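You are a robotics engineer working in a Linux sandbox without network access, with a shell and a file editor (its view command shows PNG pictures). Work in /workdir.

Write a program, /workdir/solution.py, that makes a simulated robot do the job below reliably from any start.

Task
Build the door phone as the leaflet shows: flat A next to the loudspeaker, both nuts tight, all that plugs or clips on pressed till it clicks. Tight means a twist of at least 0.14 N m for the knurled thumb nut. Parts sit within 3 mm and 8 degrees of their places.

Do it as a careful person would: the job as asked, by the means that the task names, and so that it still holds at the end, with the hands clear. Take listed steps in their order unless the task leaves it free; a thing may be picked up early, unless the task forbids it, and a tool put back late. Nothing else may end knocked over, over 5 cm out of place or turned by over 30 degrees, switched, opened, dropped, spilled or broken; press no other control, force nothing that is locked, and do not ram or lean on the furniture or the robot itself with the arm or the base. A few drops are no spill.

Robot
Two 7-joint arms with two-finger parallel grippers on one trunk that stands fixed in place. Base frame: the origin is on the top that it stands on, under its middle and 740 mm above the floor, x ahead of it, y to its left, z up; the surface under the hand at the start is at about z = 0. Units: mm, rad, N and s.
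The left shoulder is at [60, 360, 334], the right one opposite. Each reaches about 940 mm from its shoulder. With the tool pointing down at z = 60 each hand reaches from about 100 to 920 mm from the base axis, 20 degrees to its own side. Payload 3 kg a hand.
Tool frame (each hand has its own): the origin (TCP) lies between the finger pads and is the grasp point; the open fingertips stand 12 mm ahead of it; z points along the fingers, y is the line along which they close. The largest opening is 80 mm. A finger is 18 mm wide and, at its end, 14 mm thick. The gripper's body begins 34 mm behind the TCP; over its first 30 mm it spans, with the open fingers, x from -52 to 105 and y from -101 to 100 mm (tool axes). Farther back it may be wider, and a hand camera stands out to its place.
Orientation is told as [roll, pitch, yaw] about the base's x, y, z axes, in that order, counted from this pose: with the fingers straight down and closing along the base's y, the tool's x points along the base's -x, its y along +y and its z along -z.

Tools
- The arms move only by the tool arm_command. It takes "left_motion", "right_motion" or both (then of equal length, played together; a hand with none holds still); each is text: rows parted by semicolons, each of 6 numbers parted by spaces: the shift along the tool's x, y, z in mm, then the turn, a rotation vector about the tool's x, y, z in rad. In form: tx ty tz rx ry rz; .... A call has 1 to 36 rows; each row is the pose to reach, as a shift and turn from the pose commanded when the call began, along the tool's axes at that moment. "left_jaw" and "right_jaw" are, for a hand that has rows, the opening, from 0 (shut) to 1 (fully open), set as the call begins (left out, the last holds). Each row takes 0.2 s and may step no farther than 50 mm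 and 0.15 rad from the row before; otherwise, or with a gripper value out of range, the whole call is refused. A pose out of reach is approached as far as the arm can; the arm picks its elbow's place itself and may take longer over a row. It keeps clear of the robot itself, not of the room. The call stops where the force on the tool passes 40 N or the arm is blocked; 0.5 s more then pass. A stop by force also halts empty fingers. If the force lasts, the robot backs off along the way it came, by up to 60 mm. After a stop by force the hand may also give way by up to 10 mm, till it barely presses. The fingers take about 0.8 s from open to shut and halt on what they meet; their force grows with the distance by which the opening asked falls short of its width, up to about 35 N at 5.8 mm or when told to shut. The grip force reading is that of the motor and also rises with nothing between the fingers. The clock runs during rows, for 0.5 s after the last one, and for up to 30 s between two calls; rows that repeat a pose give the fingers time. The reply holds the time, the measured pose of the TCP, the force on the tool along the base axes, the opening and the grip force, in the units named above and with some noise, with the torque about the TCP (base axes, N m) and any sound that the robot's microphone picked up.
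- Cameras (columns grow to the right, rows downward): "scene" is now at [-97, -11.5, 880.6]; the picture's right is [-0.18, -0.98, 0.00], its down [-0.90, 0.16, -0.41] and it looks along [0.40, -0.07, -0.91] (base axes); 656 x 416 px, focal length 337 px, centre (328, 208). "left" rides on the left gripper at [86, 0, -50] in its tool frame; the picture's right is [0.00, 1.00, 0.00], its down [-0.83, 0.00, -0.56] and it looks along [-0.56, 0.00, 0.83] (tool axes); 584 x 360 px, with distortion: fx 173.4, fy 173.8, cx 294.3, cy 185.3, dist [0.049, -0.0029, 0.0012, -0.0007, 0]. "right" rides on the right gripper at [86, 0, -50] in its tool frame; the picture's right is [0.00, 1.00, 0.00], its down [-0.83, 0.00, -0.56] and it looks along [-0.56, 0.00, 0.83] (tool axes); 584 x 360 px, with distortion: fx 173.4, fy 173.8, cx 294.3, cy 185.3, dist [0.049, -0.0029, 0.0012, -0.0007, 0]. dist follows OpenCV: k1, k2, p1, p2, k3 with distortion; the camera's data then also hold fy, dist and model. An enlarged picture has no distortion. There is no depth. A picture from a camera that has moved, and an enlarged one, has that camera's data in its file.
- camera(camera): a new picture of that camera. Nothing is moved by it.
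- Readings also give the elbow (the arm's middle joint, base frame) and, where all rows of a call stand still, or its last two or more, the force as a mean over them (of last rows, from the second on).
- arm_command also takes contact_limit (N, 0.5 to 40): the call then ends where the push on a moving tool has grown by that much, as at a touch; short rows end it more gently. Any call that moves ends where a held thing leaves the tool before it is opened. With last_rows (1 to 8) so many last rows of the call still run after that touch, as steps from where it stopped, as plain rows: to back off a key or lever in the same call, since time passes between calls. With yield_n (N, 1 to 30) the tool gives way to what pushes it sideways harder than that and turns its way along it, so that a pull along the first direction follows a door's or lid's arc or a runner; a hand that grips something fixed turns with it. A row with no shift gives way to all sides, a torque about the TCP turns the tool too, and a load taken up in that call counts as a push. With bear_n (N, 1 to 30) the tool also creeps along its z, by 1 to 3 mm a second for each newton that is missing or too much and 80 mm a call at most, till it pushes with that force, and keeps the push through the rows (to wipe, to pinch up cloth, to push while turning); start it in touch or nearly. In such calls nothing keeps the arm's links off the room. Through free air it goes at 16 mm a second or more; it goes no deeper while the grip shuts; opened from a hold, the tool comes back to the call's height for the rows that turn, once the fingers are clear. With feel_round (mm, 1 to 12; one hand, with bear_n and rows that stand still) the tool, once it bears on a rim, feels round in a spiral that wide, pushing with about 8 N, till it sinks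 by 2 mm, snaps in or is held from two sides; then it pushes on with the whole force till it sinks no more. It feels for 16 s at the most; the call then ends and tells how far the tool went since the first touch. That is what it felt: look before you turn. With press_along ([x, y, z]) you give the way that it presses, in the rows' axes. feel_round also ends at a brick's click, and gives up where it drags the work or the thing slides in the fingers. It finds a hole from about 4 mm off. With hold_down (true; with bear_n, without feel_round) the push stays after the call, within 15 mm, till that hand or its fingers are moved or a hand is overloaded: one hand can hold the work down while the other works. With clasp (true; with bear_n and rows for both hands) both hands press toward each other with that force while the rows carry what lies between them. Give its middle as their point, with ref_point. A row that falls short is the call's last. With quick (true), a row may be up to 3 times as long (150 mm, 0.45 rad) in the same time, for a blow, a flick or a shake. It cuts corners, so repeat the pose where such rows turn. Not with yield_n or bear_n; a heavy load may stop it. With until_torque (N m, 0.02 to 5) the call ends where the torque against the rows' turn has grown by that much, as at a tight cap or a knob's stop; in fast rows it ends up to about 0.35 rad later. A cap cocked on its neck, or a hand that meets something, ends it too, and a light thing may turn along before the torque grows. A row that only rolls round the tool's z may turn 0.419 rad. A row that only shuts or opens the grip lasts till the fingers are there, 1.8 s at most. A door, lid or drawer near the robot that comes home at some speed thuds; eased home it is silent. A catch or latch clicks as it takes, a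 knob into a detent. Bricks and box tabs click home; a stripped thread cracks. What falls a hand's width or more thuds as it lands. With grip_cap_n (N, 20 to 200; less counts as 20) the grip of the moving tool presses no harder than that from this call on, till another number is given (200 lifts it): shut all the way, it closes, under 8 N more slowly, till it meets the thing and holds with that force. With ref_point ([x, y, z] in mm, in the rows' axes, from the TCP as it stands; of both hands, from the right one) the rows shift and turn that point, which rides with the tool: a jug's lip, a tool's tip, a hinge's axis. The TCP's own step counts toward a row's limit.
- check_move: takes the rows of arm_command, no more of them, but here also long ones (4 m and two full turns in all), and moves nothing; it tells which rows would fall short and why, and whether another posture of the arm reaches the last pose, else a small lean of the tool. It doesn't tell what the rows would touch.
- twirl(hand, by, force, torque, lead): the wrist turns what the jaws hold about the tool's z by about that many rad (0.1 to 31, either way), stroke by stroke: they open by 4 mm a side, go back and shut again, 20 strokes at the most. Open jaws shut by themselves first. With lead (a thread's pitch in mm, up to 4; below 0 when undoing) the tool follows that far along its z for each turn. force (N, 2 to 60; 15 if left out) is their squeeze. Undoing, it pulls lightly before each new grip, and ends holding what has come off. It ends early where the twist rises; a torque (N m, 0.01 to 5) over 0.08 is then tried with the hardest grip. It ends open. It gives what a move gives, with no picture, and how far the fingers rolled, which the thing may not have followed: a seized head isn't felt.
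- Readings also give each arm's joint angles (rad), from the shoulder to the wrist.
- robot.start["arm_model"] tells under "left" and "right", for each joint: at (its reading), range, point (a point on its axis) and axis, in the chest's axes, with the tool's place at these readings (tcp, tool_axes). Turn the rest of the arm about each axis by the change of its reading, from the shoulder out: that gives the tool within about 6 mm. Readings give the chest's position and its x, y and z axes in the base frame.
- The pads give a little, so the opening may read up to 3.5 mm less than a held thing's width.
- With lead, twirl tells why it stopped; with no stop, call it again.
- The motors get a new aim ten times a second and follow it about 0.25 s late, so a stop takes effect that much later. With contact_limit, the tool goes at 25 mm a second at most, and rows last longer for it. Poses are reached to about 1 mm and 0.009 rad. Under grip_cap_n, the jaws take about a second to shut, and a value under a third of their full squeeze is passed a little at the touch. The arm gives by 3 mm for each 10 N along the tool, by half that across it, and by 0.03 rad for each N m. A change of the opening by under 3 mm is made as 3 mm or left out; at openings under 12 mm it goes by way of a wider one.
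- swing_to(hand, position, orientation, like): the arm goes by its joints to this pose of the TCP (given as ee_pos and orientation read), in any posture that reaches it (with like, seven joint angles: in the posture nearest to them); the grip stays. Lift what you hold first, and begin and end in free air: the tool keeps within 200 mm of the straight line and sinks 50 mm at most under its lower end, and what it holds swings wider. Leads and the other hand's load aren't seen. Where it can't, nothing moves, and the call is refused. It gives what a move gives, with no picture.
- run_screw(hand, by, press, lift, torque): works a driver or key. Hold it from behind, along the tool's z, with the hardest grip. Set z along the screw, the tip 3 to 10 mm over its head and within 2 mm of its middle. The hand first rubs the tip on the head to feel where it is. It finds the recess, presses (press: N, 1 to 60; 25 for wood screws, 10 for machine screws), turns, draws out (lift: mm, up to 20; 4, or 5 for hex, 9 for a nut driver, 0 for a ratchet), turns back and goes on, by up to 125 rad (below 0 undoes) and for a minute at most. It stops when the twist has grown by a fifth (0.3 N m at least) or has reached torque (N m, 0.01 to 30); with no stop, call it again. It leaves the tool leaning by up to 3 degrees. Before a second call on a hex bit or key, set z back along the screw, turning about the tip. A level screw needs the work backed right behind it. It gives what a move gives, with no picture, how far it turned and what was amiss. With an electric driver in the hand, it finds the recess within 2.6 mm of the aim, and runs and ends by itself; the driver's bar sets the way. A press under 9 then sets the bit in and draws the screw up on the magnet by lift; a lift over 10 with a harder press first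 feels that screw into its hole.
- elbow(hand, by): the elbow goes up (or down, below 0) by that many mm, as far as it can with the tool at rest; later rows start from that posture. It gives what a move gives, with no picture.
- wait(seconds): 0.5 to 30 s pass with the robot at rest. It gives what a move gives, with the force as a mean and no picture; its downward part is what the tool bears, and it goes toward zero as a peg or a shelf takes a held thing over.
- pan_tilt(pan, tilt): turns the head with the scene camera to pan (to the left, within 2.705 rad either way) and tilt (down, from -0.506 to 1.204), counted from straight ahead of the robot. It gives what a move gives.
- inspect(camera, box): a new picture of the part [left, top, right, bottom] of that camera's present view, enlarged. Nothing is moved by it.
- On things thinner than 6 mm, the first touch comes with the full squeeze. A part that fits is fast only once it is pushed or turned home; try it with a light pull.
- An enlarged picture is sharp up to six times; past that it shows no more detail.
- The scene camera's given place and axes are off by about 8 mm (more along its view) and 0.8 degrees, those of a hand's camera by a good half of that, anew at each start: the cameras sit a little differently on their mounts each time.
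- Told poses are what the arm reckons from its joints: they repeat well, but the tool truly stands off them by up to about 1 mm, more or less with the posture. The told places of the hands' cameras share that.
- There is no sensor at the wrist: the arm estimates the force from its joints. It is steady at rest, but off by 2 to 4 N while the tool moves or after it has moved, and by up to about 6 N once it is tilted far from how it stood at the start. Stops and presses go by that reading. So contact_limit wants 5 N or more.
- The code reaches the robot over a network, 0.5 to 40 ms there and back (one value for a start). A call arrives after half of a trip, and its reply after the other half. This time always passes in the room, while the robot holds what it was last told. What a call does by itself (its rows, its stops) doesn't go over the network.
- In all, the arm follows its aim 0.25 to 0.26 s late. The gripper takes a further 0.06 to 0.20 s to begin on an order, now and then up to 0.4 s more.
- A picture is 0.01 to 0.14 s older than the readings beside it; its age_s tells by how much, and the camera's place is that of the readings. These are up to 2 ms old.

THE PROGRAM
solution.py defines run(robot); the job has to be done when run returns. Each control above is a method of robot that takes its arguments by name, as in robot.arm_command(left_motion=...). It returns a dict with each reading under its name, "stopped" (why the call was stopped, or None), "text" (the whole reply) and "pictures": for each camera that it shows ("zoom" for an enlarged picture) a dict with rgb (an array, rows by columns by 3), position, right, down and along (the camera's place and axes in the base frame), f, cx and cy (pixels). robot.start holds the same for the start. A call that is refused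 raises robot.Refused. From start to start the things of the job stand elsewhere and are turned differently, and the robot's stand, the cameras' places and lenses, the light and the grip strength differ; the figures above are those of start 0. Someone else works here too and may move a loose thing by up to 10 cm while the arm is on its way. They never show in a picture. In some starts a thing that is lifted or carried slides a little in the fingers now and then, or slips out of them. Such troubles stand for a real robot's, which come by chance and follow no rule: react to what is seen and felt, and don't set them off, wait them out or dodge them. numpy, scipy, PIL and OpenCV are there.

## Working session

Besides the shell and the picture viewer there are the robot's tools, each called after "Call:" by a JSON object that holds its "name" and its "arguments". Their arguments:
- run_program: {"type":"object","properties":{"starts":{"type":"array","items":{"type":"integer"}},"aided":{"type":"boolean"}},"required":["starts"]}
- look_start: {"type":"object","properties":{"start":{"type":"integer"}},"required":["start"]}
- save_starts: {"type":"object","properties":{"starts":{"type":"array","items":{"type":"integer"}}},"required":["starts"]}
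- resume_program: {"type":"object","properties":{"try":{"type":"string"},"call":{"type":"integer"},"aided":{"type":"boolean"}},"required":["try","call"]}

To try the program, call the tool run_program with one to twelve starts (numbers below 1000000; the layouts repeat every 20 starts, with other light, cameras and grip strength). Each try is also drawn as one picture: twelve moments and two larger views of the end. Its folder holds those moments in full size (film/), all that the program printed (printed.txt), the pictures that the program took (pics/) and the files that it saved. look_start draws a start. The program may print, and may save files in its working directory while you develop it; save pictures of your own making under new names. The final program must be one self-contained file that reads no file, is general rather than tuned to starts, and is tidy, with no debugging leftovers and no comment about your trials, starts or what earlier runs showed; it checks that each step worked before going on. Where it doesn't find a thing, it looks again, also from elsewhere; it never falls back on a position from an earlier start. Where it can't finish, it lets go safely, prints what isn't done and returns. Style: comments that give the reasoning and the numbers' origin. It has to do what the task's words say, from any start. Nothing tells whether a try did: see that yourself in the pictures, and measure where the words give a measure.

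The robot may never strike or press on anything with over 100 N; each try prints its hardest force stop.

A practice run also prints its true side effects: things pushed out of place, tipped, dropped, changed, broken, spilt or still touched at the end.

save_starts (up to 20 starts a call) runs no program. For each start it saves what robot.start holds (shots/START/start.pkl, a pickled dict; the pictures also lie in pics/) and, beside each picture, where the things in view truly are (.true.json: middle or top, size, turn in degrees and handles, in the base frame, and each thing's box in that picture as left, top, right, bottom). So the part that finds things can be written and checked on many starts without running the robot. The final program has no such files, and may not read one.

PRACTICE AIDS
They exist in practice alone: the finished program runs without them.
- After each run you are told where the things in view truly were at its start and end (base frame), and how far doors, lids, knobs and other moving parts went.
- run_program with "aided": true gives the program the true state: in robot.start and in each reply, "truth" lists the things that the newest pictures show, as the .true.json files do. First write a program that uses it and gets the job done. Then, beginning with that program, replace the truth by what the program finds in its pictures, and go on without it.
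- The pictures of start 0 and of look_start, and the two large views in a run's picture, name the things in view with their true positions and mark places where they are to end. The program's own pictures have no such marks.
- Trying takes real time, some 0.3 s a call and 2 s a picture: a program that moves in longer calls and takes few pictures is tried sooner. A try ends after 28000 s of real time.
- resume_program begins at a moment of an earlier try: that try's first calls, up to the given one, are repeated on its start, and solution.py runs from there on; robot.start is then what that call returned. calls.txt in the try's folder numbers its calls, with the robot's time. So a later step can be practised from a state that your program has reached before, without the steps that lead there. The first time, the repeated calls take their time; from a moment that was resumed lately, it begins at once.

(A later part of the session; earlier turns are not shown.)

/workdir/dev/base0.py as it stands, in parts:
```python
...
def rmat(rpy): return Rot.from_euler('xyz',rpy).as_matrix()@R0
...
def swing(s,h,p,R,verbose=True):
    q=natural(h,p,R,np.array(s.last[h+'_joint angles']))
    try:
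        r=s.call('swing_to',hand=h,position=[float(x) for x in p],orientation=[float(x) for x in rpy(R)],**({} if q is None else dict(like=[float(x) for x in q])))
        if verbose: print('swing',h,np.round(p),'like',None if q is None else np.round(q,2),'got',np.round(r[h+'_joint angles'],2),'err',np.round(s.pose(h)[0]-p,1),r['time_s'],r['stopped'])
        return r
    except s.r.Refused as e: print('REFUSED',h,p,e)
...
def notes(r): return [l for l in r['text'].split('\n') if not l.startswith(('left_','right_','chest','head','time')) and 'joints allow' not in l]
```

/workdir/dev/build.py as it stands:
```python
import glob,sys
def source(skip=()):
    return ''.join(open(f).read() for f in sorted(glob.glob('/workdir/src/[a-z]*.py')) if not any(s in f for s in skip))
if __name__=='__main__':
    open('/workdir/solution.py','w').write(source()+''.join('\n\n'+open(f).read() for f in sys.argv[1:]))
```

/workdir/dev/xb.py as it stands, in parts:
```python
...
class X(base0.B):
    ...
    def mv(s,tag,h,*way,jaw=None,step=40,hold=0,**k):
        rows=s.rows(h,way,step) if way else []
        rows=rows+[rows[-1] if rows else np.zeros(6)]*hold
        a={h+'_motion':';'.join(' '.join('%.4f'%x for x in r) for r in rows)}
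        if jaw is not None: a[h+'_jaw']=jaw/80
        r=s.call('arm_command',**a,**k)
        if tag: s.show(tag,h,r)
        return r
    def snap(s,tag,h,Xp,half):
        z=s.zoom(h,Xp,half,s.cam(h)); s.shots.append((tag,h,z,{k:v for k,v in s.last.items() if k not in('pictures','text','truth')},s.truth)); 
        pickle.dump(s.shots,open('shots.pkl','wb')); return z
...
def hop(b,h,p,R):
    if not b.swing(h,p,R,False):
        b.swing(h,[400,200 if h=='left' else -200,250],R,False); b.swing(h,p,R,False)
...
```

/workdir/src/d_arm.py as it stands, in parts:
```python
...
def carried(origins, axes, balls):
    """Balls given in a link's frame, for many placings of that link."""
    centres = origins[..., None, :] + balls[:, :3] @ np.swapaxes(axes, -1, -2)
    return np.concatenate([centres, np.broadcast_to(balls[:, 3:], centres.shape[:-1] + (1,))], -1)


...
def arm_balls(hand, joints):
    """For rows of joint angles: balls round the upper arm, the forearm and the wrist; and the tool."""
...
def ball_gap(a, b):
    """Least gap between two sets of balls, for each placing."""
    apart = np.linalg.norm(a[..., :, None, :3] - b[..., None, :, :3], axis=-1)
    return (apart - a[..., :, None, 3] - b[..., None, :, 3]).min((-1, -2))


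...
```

View /workdir/v/a.png

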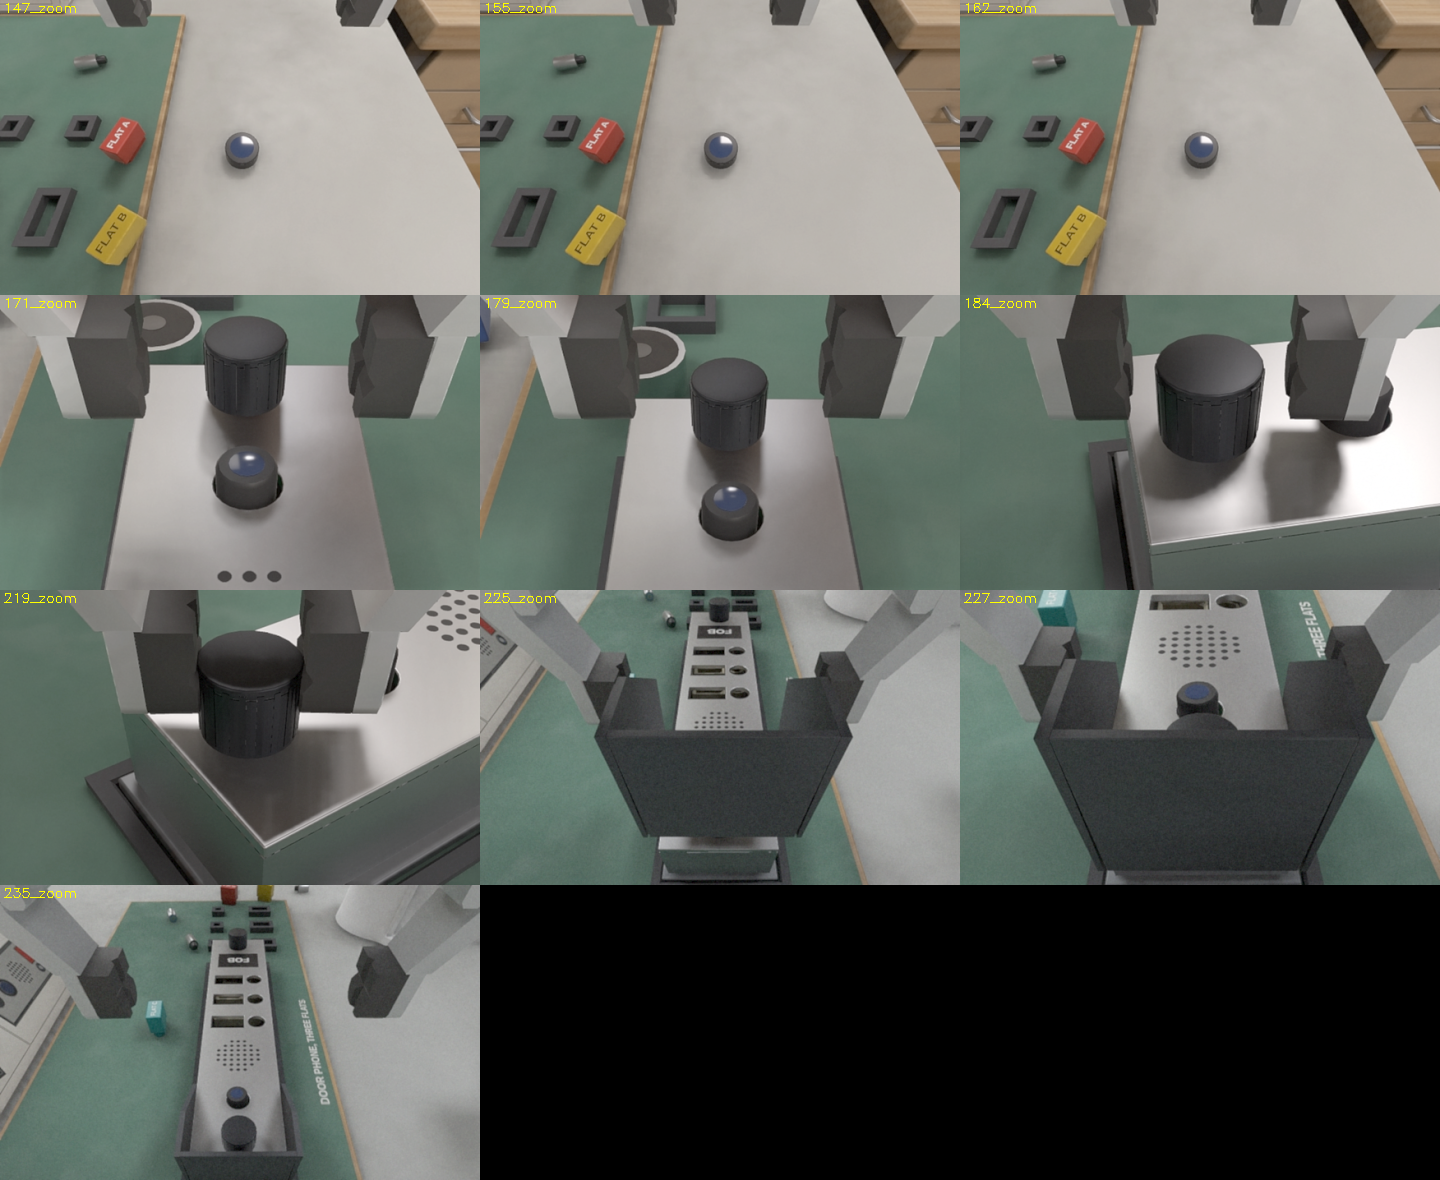

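```bash
cd /workdir
cat > solution.py <<'E'
import sys; sys.path.insert(0,'/workdir/dev')
from xb import *
import kin
def run(robot):
    b=X(robot); rng=np.random.default_rng(1); out=[]
    b.mv(None,'left',([500,100,450],None)); hop(b,'left',[300,560,450],rmat([0,0,0.7])); h='right'; S=np.array([60,-360,0.])
    for i,(X_,P,yaw) in enumerate((([60,0,30],[300,-150,200],np.pi-0.5),([60,0,30],[330,30,250],np.pi),([60,-360,40],[400,-400,200],np.pi))):
        R=rmat([0,0,yaw-2*np.pi*(i<5)]); hop(b,h,P,R); b.snap('pole',h,X_,170)
    for i in range(44):
        to_pole=i%3==2
        az=rng.uniform(-0.9,0.2) if not to_pole else rng.uniform(-0.7,0.3)
        d=np.array([np.cos(az),np.sin(az),0]); z=rng.choice([70,90,140,200]); O=np.array([30,0,0.]) if to_pole else S
        tilt=rng.choice([0,0,0.4,0.75]); ta=az+rng.uniform(-1,1); yaw=rng.uniform(-1.5,3.5)
        R=Rot.from_rotvec(tilt*np.array([-np.sin(ta),np.cos(ta),0])).as_matrix()@rmat([0,0,yaw])
        if (R@[105,0,-60])[2]+z<75 or (R@[0,101,-34])[2]+z<75 or (R@[0,-101,-34])[2]+z<75: z=150
        P=O+d*(300 if to_pole else 340)+[0,0,z]
        if not b.swing(h,P+[0,0,60],R,False): continue
        q0=b.last[h+'_joint angles']
        r=b.mv(None,h,(P,R),(O+d*60+[0,0,z],R),step=12)
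        why=[n for n in notes(r) if 'reach' in n]
        out.append((to_pole,q0,r[h+'_joint angles'],why,r['stopped']))
        pickle.dump(out,open('limits.pkl','wb'))
        b.mv(None,h,(P,R),(P+[0,0,60],R))
E
```

```text
(no output)
```

Call:
{"name": "run_program", "arguments": {"starts": [10], "aided": true}}

```text
start 10: the program ran to its end; ended at 484 s after 140 calls; force stops 0; side effects: none; picture: runs/021_start10/film.png
truly, at the start (base frame, mm): round loudspeaker middle [383.0, 211.0, 17.0], turned -48.0 degrees; red name plate middle [355.0, -286.0, 22.0], turned 78.0 degrees; yellow name plate middle [278.0, -318.0, 22.0], turned -123.0 degrees; teal name plate middle [311.0, -136.0, 22.0], turned -175.0 degrees; door phone cover middle [475.0, 30.0, 24.0], turned -90.0 degrees; camera module middle [241.0, 101.0, 17.0], turned 10.0 degrees; fob reader middle [212.0, 203.0, 10.0], turned 0.0 degrees; steel bell push middle [396.0, 14.0, 15.0], turned -117.0 degrees; steel bell push middle [405.0, -380.0, 7.0], turned -72.0 degrees; knurled thumb nut middle [457.0, -147.0, 17.0], turned -10.0 degrees; knurled thumb nut middle [435.0, -230.0, 17.0], turned -90.0 degrees; lens bezel middle [422.0, -293.0, 15.0], turned 11.0 degrees; rain hood middle [487.0, 348.0, 35.0], turned 42.0 degrees; door phone leaflet middle [633.0, 30.0, 133.0], turned -90.0 degrees; green job board middle [390.0, 30.0, 9.0], turned -90.0 degrees
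truly, at the end (base frame, mm): round loudspeaker middle [383.0, 211.0, 17.0], turned -48.0 degrees; red name plate middle [355.0, -286.0, 22.0], turned 78.0 degrees; yellow name plate middle [278.0, -318.0, 22.0], turned -123.0 degrees; teal name plate middle [311.0, -136.0, 22.0], turned -175.0 degrees; door phone cover middle [475.0, 30.0, 24.0], turned -90.0 degrees; camera module middle [241.0, 101.0, 17.0], turned 10.0 degrees; fob reader middle [212.0, 203.0, 10.0], turned 0.0 degrees; steel bell push middle [257.0, -368.0, 7.0], turned 31.0 degrees; steel bell push middle [405.0, -380.0, 7.0], turned -72.0 degrees; knurled thumb nut middle [457.0, -147.0, 17.0], turned -10.0 degrees; knurled thumb nut middle [435.0, -230.0, 17.0], turned -90.0 degrees; lens bezel middle [422.0, -293.0, 15.0], turned 11.0 degrees; rain hood middle [487.0, 348.0, 35.0], turned 42.0 degrees; orange t-shirt middle [461.0, 519.0, 46.0], its own corners (two of the hem, then the upper outer ends) [[505.0, 618.0, 2.0], [485.0, 585.0, 1.0], [421.0, 615.0, 30.0], [436.0, 616.0, 4.0]], the middle of its top edge [439.0, 460.0, 78.0], 12% lying open
```

```bash
cd /workdir && cat runs/021_start10/printed.txt | cut -c1-150; python3 - <<'E'
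import pickle,sys,re; sys.path.insert(0,'dev')
import build; exec(build.source())
np.set_printoptions(precision=2,suppress=True,linewidth=200)
O=pickle.load(open('runs/021_start10/limits.pkl','rb'))
for pole,q0,q,why,st in O:
    i,m,o,T=arm_balls('right',np.array(q)); T=T[0]; body=carried(T[:3,3],T[:3,:3],GRIPPER_BODY)
    w=re.search(r'\(row \d+: (.*?)(\(|;)',why[0]).group(1)[:24] if why else '-'
    col=TRUNK[17:]; pv=o[0,0,:3]
    print(int(pole),np.round(q,1),'%-24s'%w,'tcp',T[:3,3].round(),'o-col %d o-in %d b-col %d b-in %d m-col %d | pole o %d b %d m %d'%(ball_gap(o[0],col),ball_gap(o[0],i[0]),ball_gap(body,col),ball_gap(body,i[0]),ball_gap(m[0,3:],col),ball_gap(o[0],TRUNK[:17]),ball_gap(body,TRUNK[:17]),ball_gap(m[0],TRUNK[:17])))
E
python3 dev/mont.py 21 1-20 -c 3 -r -w 500
```

```text
0 [ 0.2 -1.7 -1.5  3.  -0.7  2.  -2.9] joint 2, 4 at its end    tcp [ 166. -398.  200.] o-col 82 o-in 14 b-col 39 b-in 31 m-col 95 | pole o 420 b 339 m 421
0 [ 0.3 -1.2 -1.1  3.  -1.1  1.3 -0.4] the arm would meet the r tcp [ 279. -495.  200.] o-col 76 o-in 12 b-col 100 b-in 80 m-col 79 | pole o 378 b 419 m 378
1 [ 1.1  0.1  0.3  2.9 -0.2  0.2  0.4] the arm would meet the r tcp [113. -13.  70.] o-col 145 o-in 127 b-col 161 b-in 238 m-col 163 | pole o 11 b -34 m 39
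0 [-1.7 -1.   1.3  3.   0.8  1.7 -2.2] the arm would meet the r tcp [ 163. -420.  151.] o-col 99 o-in 44 b-col 9 b-in 9 m-col 154 | pole o 431 b 357 m 122
0 [-1.8 -0.8  1.5  3.   1.4  0.8 -1.4] joint 4 at its end       tcp [ 246. -535.   91.] o-col 97 o-in 37 b-col 92 b-in 142 m-col 149 | pole o 418 b 448 m 149
1 [ 0.8  0.2  0.6  2.8 -0.4  0.2 -1.6] -                        tcp [90.  3. 70.] o-col 148 o-in 112 b-col 168 b-in 233 m-col 160 | pole o 0 b -12 m 41
0 [-0.9 -1.   1.7  3.   1.2  1.2 -0.5] joint 4 at its end       tcp [ 234. -334.   70.] o-col 93 o-in 38 b-col 40 b-in 102 m-col 141 | pole o 252 b 280 m -20
0 [-1.8 -0.9  1.7  3.   1.   1.4 -0.5] the arm would meet the r tcp [ 140. -430.   90.] o-col 88 o-in 37 b-col 10 b-in 60 m-col 142 | pole o 412 b 357 m 139
1 [ 0.5  0.   0.7  2.6  0.7  1.1 -2.4] -                        tcp [ 90.  -5. 150.] o-col 239 o-in 193 b-col 189 b-in 189 m-col 234 | pole o 62 b 42 m 69
0 [-1.9 -1.7  1.5  3.   1.2  2.  -0.6] joint 2, 4 at its end    tcp [ 168. -486.  140.] o-col 110 o-in 37 b-col 36 b-in 36 m-col 122 | pole o 434 b 390 m 143
0 [ 0.1 -0.7 -0.2  3.  -0.2  1.5  0.2] joint 4 at its end       tcp [ 181. -384.  200.] o-col 104 o-in 99 b-col 24 b-in 27 m-col 147 | pole o 315 b 306 m 231
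1 [ 0.9 -0.1  0.5  2.7  0.6  0.7 -1.4] -                        tcp [ 90.   8. 140.] o-col 214 o-in 181 b-col 211 b-in 211 m-col 221 | pole o -17 b -3 m -5
0 [ 0.4 -1.  -1.4  3.  -0.8  1.7 -2.2] the arm would meet the r tcp [ 147. -437.  140.] o-col 75 o-in 12 b-col 47 b-in 66 m-col 86 | pole o 393 b 370 m 400
0 [ 0.  -1.1 -1.5  3.  -0.7  1.5  0.8] the arm would meet the r tcp [ 163. -445.  140.] o-col 80 o-in 13 b-col 28 b-in 38 m-col 92 | pole o 434 b 387 m 360
1 [1.  0.2 0.3 2.3 0.2 1.3 0.4] -                        tcp [ 90.   8. 140.] o-col 156 o-in 299 b-col 162 b-in 258 m-col 246 | pole o 37 b 12 m 28
0 [ 0.3 -1.3 -1.1  3.  -1.1  1.3 -2. ] the arm would meet the r tcp [ 272. -505.  200.] o-col 75 o-in 11 b-col 142 b-in 95 m-col 78 | pole o 382 b 473 m 379
0 [ 0.9 -1.3 -1.1  3.  -1.1  1.3 -0.9] the arm would meet the r tcp [ 317. -355.  200.] o-col 76 o-in 12 b-col 91 b-in 58 m-col 79 | pole o 322 b 364 m 352
1 [ 1.6 -0.3 -0.3  2.9  1.1  0.7 -0.6] -                        tcp [ 90.   5. 201.] o-col 167 o-in 144 b-col 187 b-in 201 m-col 197 | pole o 54 b 11 m 85
0 [-0.8 -1.2  1.1  3.   1.1  1.3  0.7] the arm would meet the r tcp [ 316. -338.  200.] o-col 123 o-in 48 b-col 91 b-in 61 m-col 153 | pole o 282 b 327 m 1
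0 [ 1.1 -1.1 -1.3  3.  -0.9  1.8 -2. ] the arm would meet the r tcp [ 179. -379.  149.] o-col 75 o-in 10 b-col 46 b-in 57 m-col 84 | pole o 303 b 284 m 343
1 [ 1.2  0.   0.3  2.9 -0.   0.3  2. ] -                        tcp [90. -4. 90.] o-col 156 o-in 140 b-col 173 b-in 228 m-col 181 | pole o -11 b -34 m 24
0 [-1.  -0.8  1.6  3.   1.5  0.8 -0.2] joint 4 at its end       tcp [ 314. -356.   90.] o-col 97 o-in 37 b-col 101 b-in 140 m-col 148 | pole o 293 b 318 m -20
0 [-1.5 -1.7  1.2  3.   1.3  1.8 -0.8] joint 2, 4 at its end    tcp [ 275. -474.  201.] o-col 123 o-in 42 b-col 73 b-in 42 m-col 133 | pole o 375 b 403 m 4
1 [ 0.8 -0.3  0.8  2.9  0.4  0.5  0.6] -                        tcp [ 87. -18. 141.] o-col 156 o-in 105 b-col 188 b-in 193 m-col 190 | pole o -31 b -5 m 16
0 [-1.9 -0.7  1.4  3.   1.   1.  -3.6] joint 4, 7 at its end    tcp [ 194. -494.   90.] o-col 100 o-in 38 b-col 88 b-in 130 m-col 154 | pole o 437 b 452 m 189
0 [-1.3 -0.8  1.7  3.   1.6  0.8 -2.8] joint 4 at its end       tcp [ 300. -403.   69.] o-col 92 o-in 38 b-col 61 b-in 135 m-col 146 | pole o 322 b 388 m 11
1 [ 0.9  0.1  0.6  2.8 -0.1  0.3  2.1] -                        tcp [89.  7. 91.] o-col 167 o-in 128 b-col 181 b-in 220 m-col 185 | pole o -16 b -18 m 21
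0 [-0.9 -0.8  1.7  3.   1.6  0.8  0.4] joint 4 at its end       tcp [ 300. -313.   70.] o-col 92 o-in 38 b-col 60 b-in 134 m-col 146 | pole o 249 b 279 m -3
0 [-0.2 -0.7 -0.3  3.  -0.2  1.5  0.6] joint 4 at its end       tcp [ 164. -433.  199.] o-col 105 o-in 96 b-col 29 b-in 38 m-col 140 | pole o 363 b 350 m 202
1 [ 1.1  0.1  0.4  2.9 -0.2  0.2  0.8] -                        tcp [ 86. -20.  71.] o-col 138 o-in 111 b-col 175 b-in 235 m-col 156 | pole o -2 b -23 m 44
0 [-0.1 -0.1 -0.   3.  -0.2  1.  -0.2] joint 4 at its end       tcp [ 196. -395.   91.] o-col 95 o-in 89 b-col 49 b-in 105 m-col 120 | pole o 303 b 299 m 234
0 [-1.4 -1.7  1.5  3.   1.6  1.7 -0.8] joint 2, 4 at its end    tcp [ 296. -462.  141.] o-col 109 o-in 36 b-col 87 b-in 92 m-col 121 | pole o 373 b 406 m -4
1 [ 0.7  0.1  0.6  2.9 -0.3  0.2  0.2] the arm would meet the r tcp [113. -36.  70.] o-col 118 o-in 79 b-col 136 b-in 202 m-col 137 | pole o 27 b -33 m 65
0 [-0.4 -1.5  1.3  3.   0.7  1.9 -2.7] the arm would meet the r tcp [ 170. -340.  200.] o-col 85 o-in 39 b-col 2 b-in 7 m-col 137 | pole o 169 b 269 m 17
0 [-0.9 -0.6  1.   3.   0.3  1.3 -1.4] joint 4 at its end       tcp [ 194. -394.  150.] o-col 111 o-in 52 b-col 30 b-in 36 m-col 162 | pole o 305 b 312 m 51
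1 [-0.2 -0.2  1.9  2.9  1.   0.3  1.5] the arm would meet the r tcp [118. -63.  70.] o-col 127 o-in 73 b-col 129 b-in 170 m-col 173 | pole o -34 b -9 m -16
0 [-0.8 -0.4  0.3  3.   0.3  1.3 -3.1] joint 4 at its end       tcp [ 192. -407.  149.] o-col 112 o-in 93 b-col 72 b-in 106 m-col 167 | pole o 410 b 391 m 166
0 [-1.3 -1.7  1.2  3.   1.3  1.8 -1.7] joint 2, 4 at its end    tcp [ 291. -437.  201.] o-col 123 o-in 42 b-col 103 b-in 51 m-col 133 | pole o 349 b 376 m -47
1 [ 0.7 -0.4  0.9  3.   2.2  0.6 -2.6] -                        tcp [ 84. -24. 140.] o-col 109 o-in 71 b-col 148 b-in 162 m-col 171 | pole o 42 b 27 m 67
0 [ 0.1 -1.2 -1.1  3.  -1.1  1.3 -2.7] the arm would meet the r tcp [ 258. -525.  200.] o-col 75 o-in 13 b-col 141 b-in 109 m-col 79 | pole o 388 b 466 m 370
0 [-1.2 -1.7  1.4  3.   0.7  2.1 -3.4] joint 2, 4 at its end    tcp [ 138. -399.  200.] o-col 68 o-in 28 b-col 12 b-in 13 m-col 126 | pole o 346 b 347 m -54
1 [ 0.8 -0.2  0.8  2.9  0.4  0.5 -2. ] -                        tcp [ 88. -11. 140.] o-col 160 o-in 110 b-col 176 b-in 174 m-col 193 | pole o -33 b -10 m 14
0 [ 0.3 -0.6 -0.9  3.  -0.6  1.4 -0.3] the arm would meet the r tcp [ 166. -445.  150.] o-col 92 o-in 55 b-col 38 b-in 39 m-col 110 | pole o 373 b 347 m 312
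0 [ 0.6 -0.7 -1.1  3.  -1.   0.7 -0.6] the arm would meet the r tcp [ 332. -414.  140.] o-col 62 o-in 17 b-col 115 b-in 119 m-col 75 | pole o 349 b 381 m 358
```

View /workdir/v/a.png

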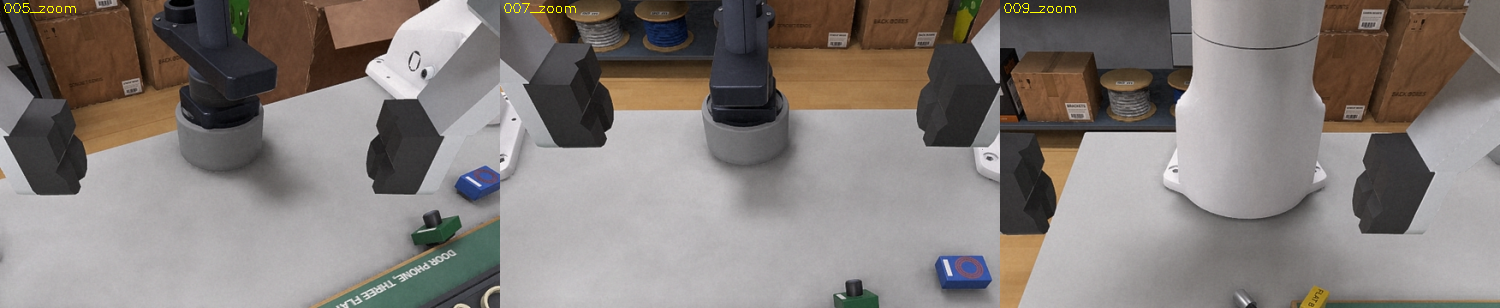

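```bash
cd /workdir && ls -la . src dev && cat src/a_geom.py
```

```text
.:
total 48
drwxr-xr-x  9 agent agent 4096 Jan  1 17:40 .
drwxr-xr-x 22 root  root  4096 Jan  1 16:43 ..
drwxr-xr-x  3 agent agent 4096 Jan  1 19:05 dev
drwxr-xr-x  2 agent agent 4096 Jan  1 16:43 pics
drwxr-xr-x 31 agent agent 4096 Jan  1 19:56 runs
drwxr-xr-x 22 agent agent 4096 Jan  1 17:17 shots
-rw-r--r--  1 agent agent 1423 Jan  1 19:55 solution.py
drwxr-xr-x  2 agent agent 4096 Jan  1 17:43 src
drwxr-xr-x  3 agent agent 4096 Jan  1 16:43 start0
drwxr-xr-x  2 agent agent 4096 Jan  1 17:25 v

dev:
total 68
drwxr-xr-x 3 agent agent 4096 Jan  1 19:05 .
drwxr-xr-x 9 agent agent 4096 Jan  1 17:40 ..
drwxr-xr-x 2 agent agent 4096 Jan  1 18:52 __pycache__
-rw-r--r-- 1 agent agent 3983 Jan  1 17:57 base0.py
-rw-r--r-- 1 agent agent  289 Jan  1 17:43 build.py
-rw-r--r-- 1 agent agent 1951 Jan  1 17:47 d_chassis.py
-rw-r--r-- 1 agent agent 2804 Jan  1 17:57 d_parts.py
-rw-r--r-- 1 agent agent 2322 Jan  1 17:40 dims.py
-rw-r--r-- 1 agent agent 2389 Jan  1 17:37 kin.py
-rw-r--r-- 1 agent agent 1293 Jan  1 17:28 mont.py
-rw-r--r-- 1 agent agent 1417 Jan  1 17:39 rect.py
-rw-r--r-- 1 agent agent 1236 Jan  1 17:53 x1.py
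-rw-r--r-- 1 agent agent  646 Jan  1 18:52 x2.py
-rw-r--r-- 1 agent agent 1522 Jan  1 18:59 x3.py
-rw-r--r-- 1 agent agent 1231 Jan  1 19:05 x4.py
-rw-r--r-- 1 agent agent 1730 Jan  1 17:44 x_survey.py
-rw-r--r-- 1 agent agent 3239 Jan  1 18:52 xb.py

src:
total 32
drwxr-xr-x 2 agent agent 4096 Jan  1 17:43 .
drwxr-xr-x 9 agent agent 4096 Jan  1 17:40 ..
-rw-r--r-- 1 agent agent 6519 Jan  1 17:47 a_geom.py
-rw-r--r-- 1 agent agent 7618 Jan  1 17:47 b_fit.py
-rw-r--r-- 1 agent agent 7366 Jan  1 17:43 d_arm.py
import itertools

import cv2
import numpy as np
from scipy.spatial.transform import Rotation

# ---------------------------------------------------------------------------
# Poses: 4 x 4 matrices, mm and rad
# ---------------------------------------------------------------------------

EX, EY, EZ = np.eye(3)
DOWN = np.diag([-1.0, 1.0, -1.0])  # the tool's axes at orientation [0, 0, 0]


def pose(position=(0, 0, 0), axes=None):
    result = np.eye(4)
    result[:3, 3] = position
    if axes is not None:
        result[:3, :3] = axes
    return result


def turn(vector):
    return Rotation.from_rotvec(vector).as_matrix()


def turn_vector(axes):
    return Rotation.from_matrix(axes).as_rotvec()


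def inverse(frame):
    return pose(-frame[:3, :3].T @ frame[:3, 3], frame[:3, :3].T)


def place(frame, points):
    return np.asarray(points, float) @ frame[:3, :3].T + frame[:3, 3]


def shifted(frame, shift):
    return pose(frame[:3, 3] + shift, frame[:3, :3])


def nudged(frame, step):
    """The frame after a shift and a turn along its own axes."""
    return frame @ pose(step[:3], turn(step[3:]))


def step_between(start, end):
    relative = inverse(start) @ end
    return np.r_[relative[:3, 3], turn_vector(relative[:3, :3])]


def unit(vector):
    return vector / np.maximum(np.linalg.norm(vector, axis=-1, keepdims=True), 1e-9)


def angle_between(a, b):
    return np.arccos(np.clip(unit(a) @ unit(b), -1, 1))


def shortest_turn(a, b):
    """The least rotation that takes direction a to direction b."""
    axis = np.cross(a, b)
    if np.linalg.norm(axis) < 1e-6:
        axis = np.cross(a, EX if abs(a[0]) < 0.9 else EY)
    return turn(unit(axis) * angle_between(a, b))


def frame_along(z, y_hint):
    x = unit(np.cross(y_hint, z))
    return np.c_[x, np.cross(unit(z), x), unit(z)]


# ---------------------------------------------------------------------------
# Shapes: outlines swept along z, with sample points on edges and faces
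# ---------------------------------------------------------------------------


def ring(diameter, z, at=(0, 0), sides=24):
    angle = np.arange(sides) * 2 * np.pi / sides
    return np.c_[at[0] + diameter / 2 * np.cos(angle),
                 at[1] + diameter / 2 * np.sin(angle), np.full(sides, float(z))]


def rect(width, length, z, at=(0, 0)):
    corners = np.array([[1, 1], [-1, 1], [-1, -1], [1, -1]]) * [width / 2, length / 2]
    return np.c_[corners + at, np.full(4, float(z))]


def sweep(*items):
    """Faces between successive outlines: outline, colour, outline, ...

    The outlines run anticlockwise and follow the surface from below, up the
    outside and in over the top. A colour at either end closes that end.
    Returns a list of (corners, colour).
    """
    faces = []
    for i, colour in enumerate(items):
        if not isinstance(colour, str):
            continue
        if i == 0:
            faces.append((items[1][::-1], colour))
        elif i == len(items) - 1:
            faces.append((items[-2], colour))
        else:
            low, high = items[i - 1], items[i + 1]
            for k in range(len(low)):
                faces.append((np.array([low[k - 1], low[k], high[k], high[k - 1]]), colour))
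    return faces


class Shape:
    """A surface of flat convex faces, and what a camera sees of it."""

    def __init__(self, faces, spacing=1.0):
        triangles, self.colours, edges = [], [], {}
        for corners, colour in faces:
            normal = unit(np.cross(corners, np.roll(corners, -1, 0)).sum(0))
            for k in range(len(corners)):
                ends = corners[k - 1], corners[k]
                key = frozenset(tuple(np.round(end, 3)) for end in ends)
                edges.setdefault(key, (ends, []))[1].append((normal, colour))
                if k >= 2:
                    triangles.append(corners[[0, k - 1, k]])
                    self.colours.append(colour)
        self.triangles = np.array(triangles)
        self.colours = np.array(self.colours)
        self.corners = np.unique(self.triangles.reshape(-1, 3), axis=0)
        self.radius = np.linalg.norm(self.corners, axis=1).max()

        self.ends = np.array([ends for ends, _ in edges.values()])
        sides = [(met[0], met[-1], len(met)) for _, met in edges.values()]
        normals = np.array([[a[0], b[0]] for a, b, _ in sides])
        # Facets of a round wall (15 degrees apart) show only as its outline.
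        crease = np.array([count == 1 or a[1] != b[1] or a[0] @ b[0] < 0.8
                           for a, b, count in sides])
        run = self.ends[:, 1] - self.ends[:, 0]
        length = np.linalg.norm(run, axis=1)
        counts = np.maximum(1, np.round(length / spacing)).astype(int)
        self.edge = np.repeat(np.arange(len(counts)), counts)
        self.share = np.concatenate([(np.arange(n) + 0.5) / n for n in counts])
        self.points = self.ends[self.edge, 0] + self.share[:, None] * run[self.edge]
        self.tangents = unit(run)[self.edge]
        self.normals, self.crease = normals[self.edge], crease[self.edge]
        self.weights = (length / counts / spacing)[self.edge]

    def hits(self, eye, targets):
        """First face on the ray from eye to each target: (share of the way, index)."""
        a = self.triangles[:, 0] - eye
        b, c = self.triangles[:, 1] - eye, self.triangles[:, 2] - eye
        normal = np.cross(b - a, c - a)
        depth = (a * normal).sum(1)
        front = np.flatnonzero(depth < 0)
        a, b, c, rays = a[front], b[front], c[front], targets - eye
        inside = ((rays @ np.cross(a, b).T <= 0) & (rays @ np.cross(b, c).T <= 0)
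                  & (rays @ np.cross(c, a).T <= 0))
        share = np.where(inside, depth[front] / np.minimum(rays @ normal[front].T, -1e-9), np.inf)
        first = share.argmin(1)
        return share[np.arange(len(rays)), first], front[first]

    def hides(self, eye, targets, slack=0.4):
        return self.hits(eye, targets)[0] < 1 - slack / np.linalg.norm(targets - eye, axis=1)

    def visible_edges(self, eye):
        facing = np.einsum("nij,nj->ni", self.normals, eye - self.points) > 0
        shown = np.flatnonzero(np.where(self.crease, facing.any(1), facing[:, 0] != facing[:, 1]))
        return shown[~self.hides(eye, self.points[shown])]

    def colours_seen(self, eye, targets):
        """The colour on the ray to each target; "" where it misses the shape."""
        share, index = self.hits(eye, targets)
        return np.where(np.isfinite(share), self.colours[index], "")
```

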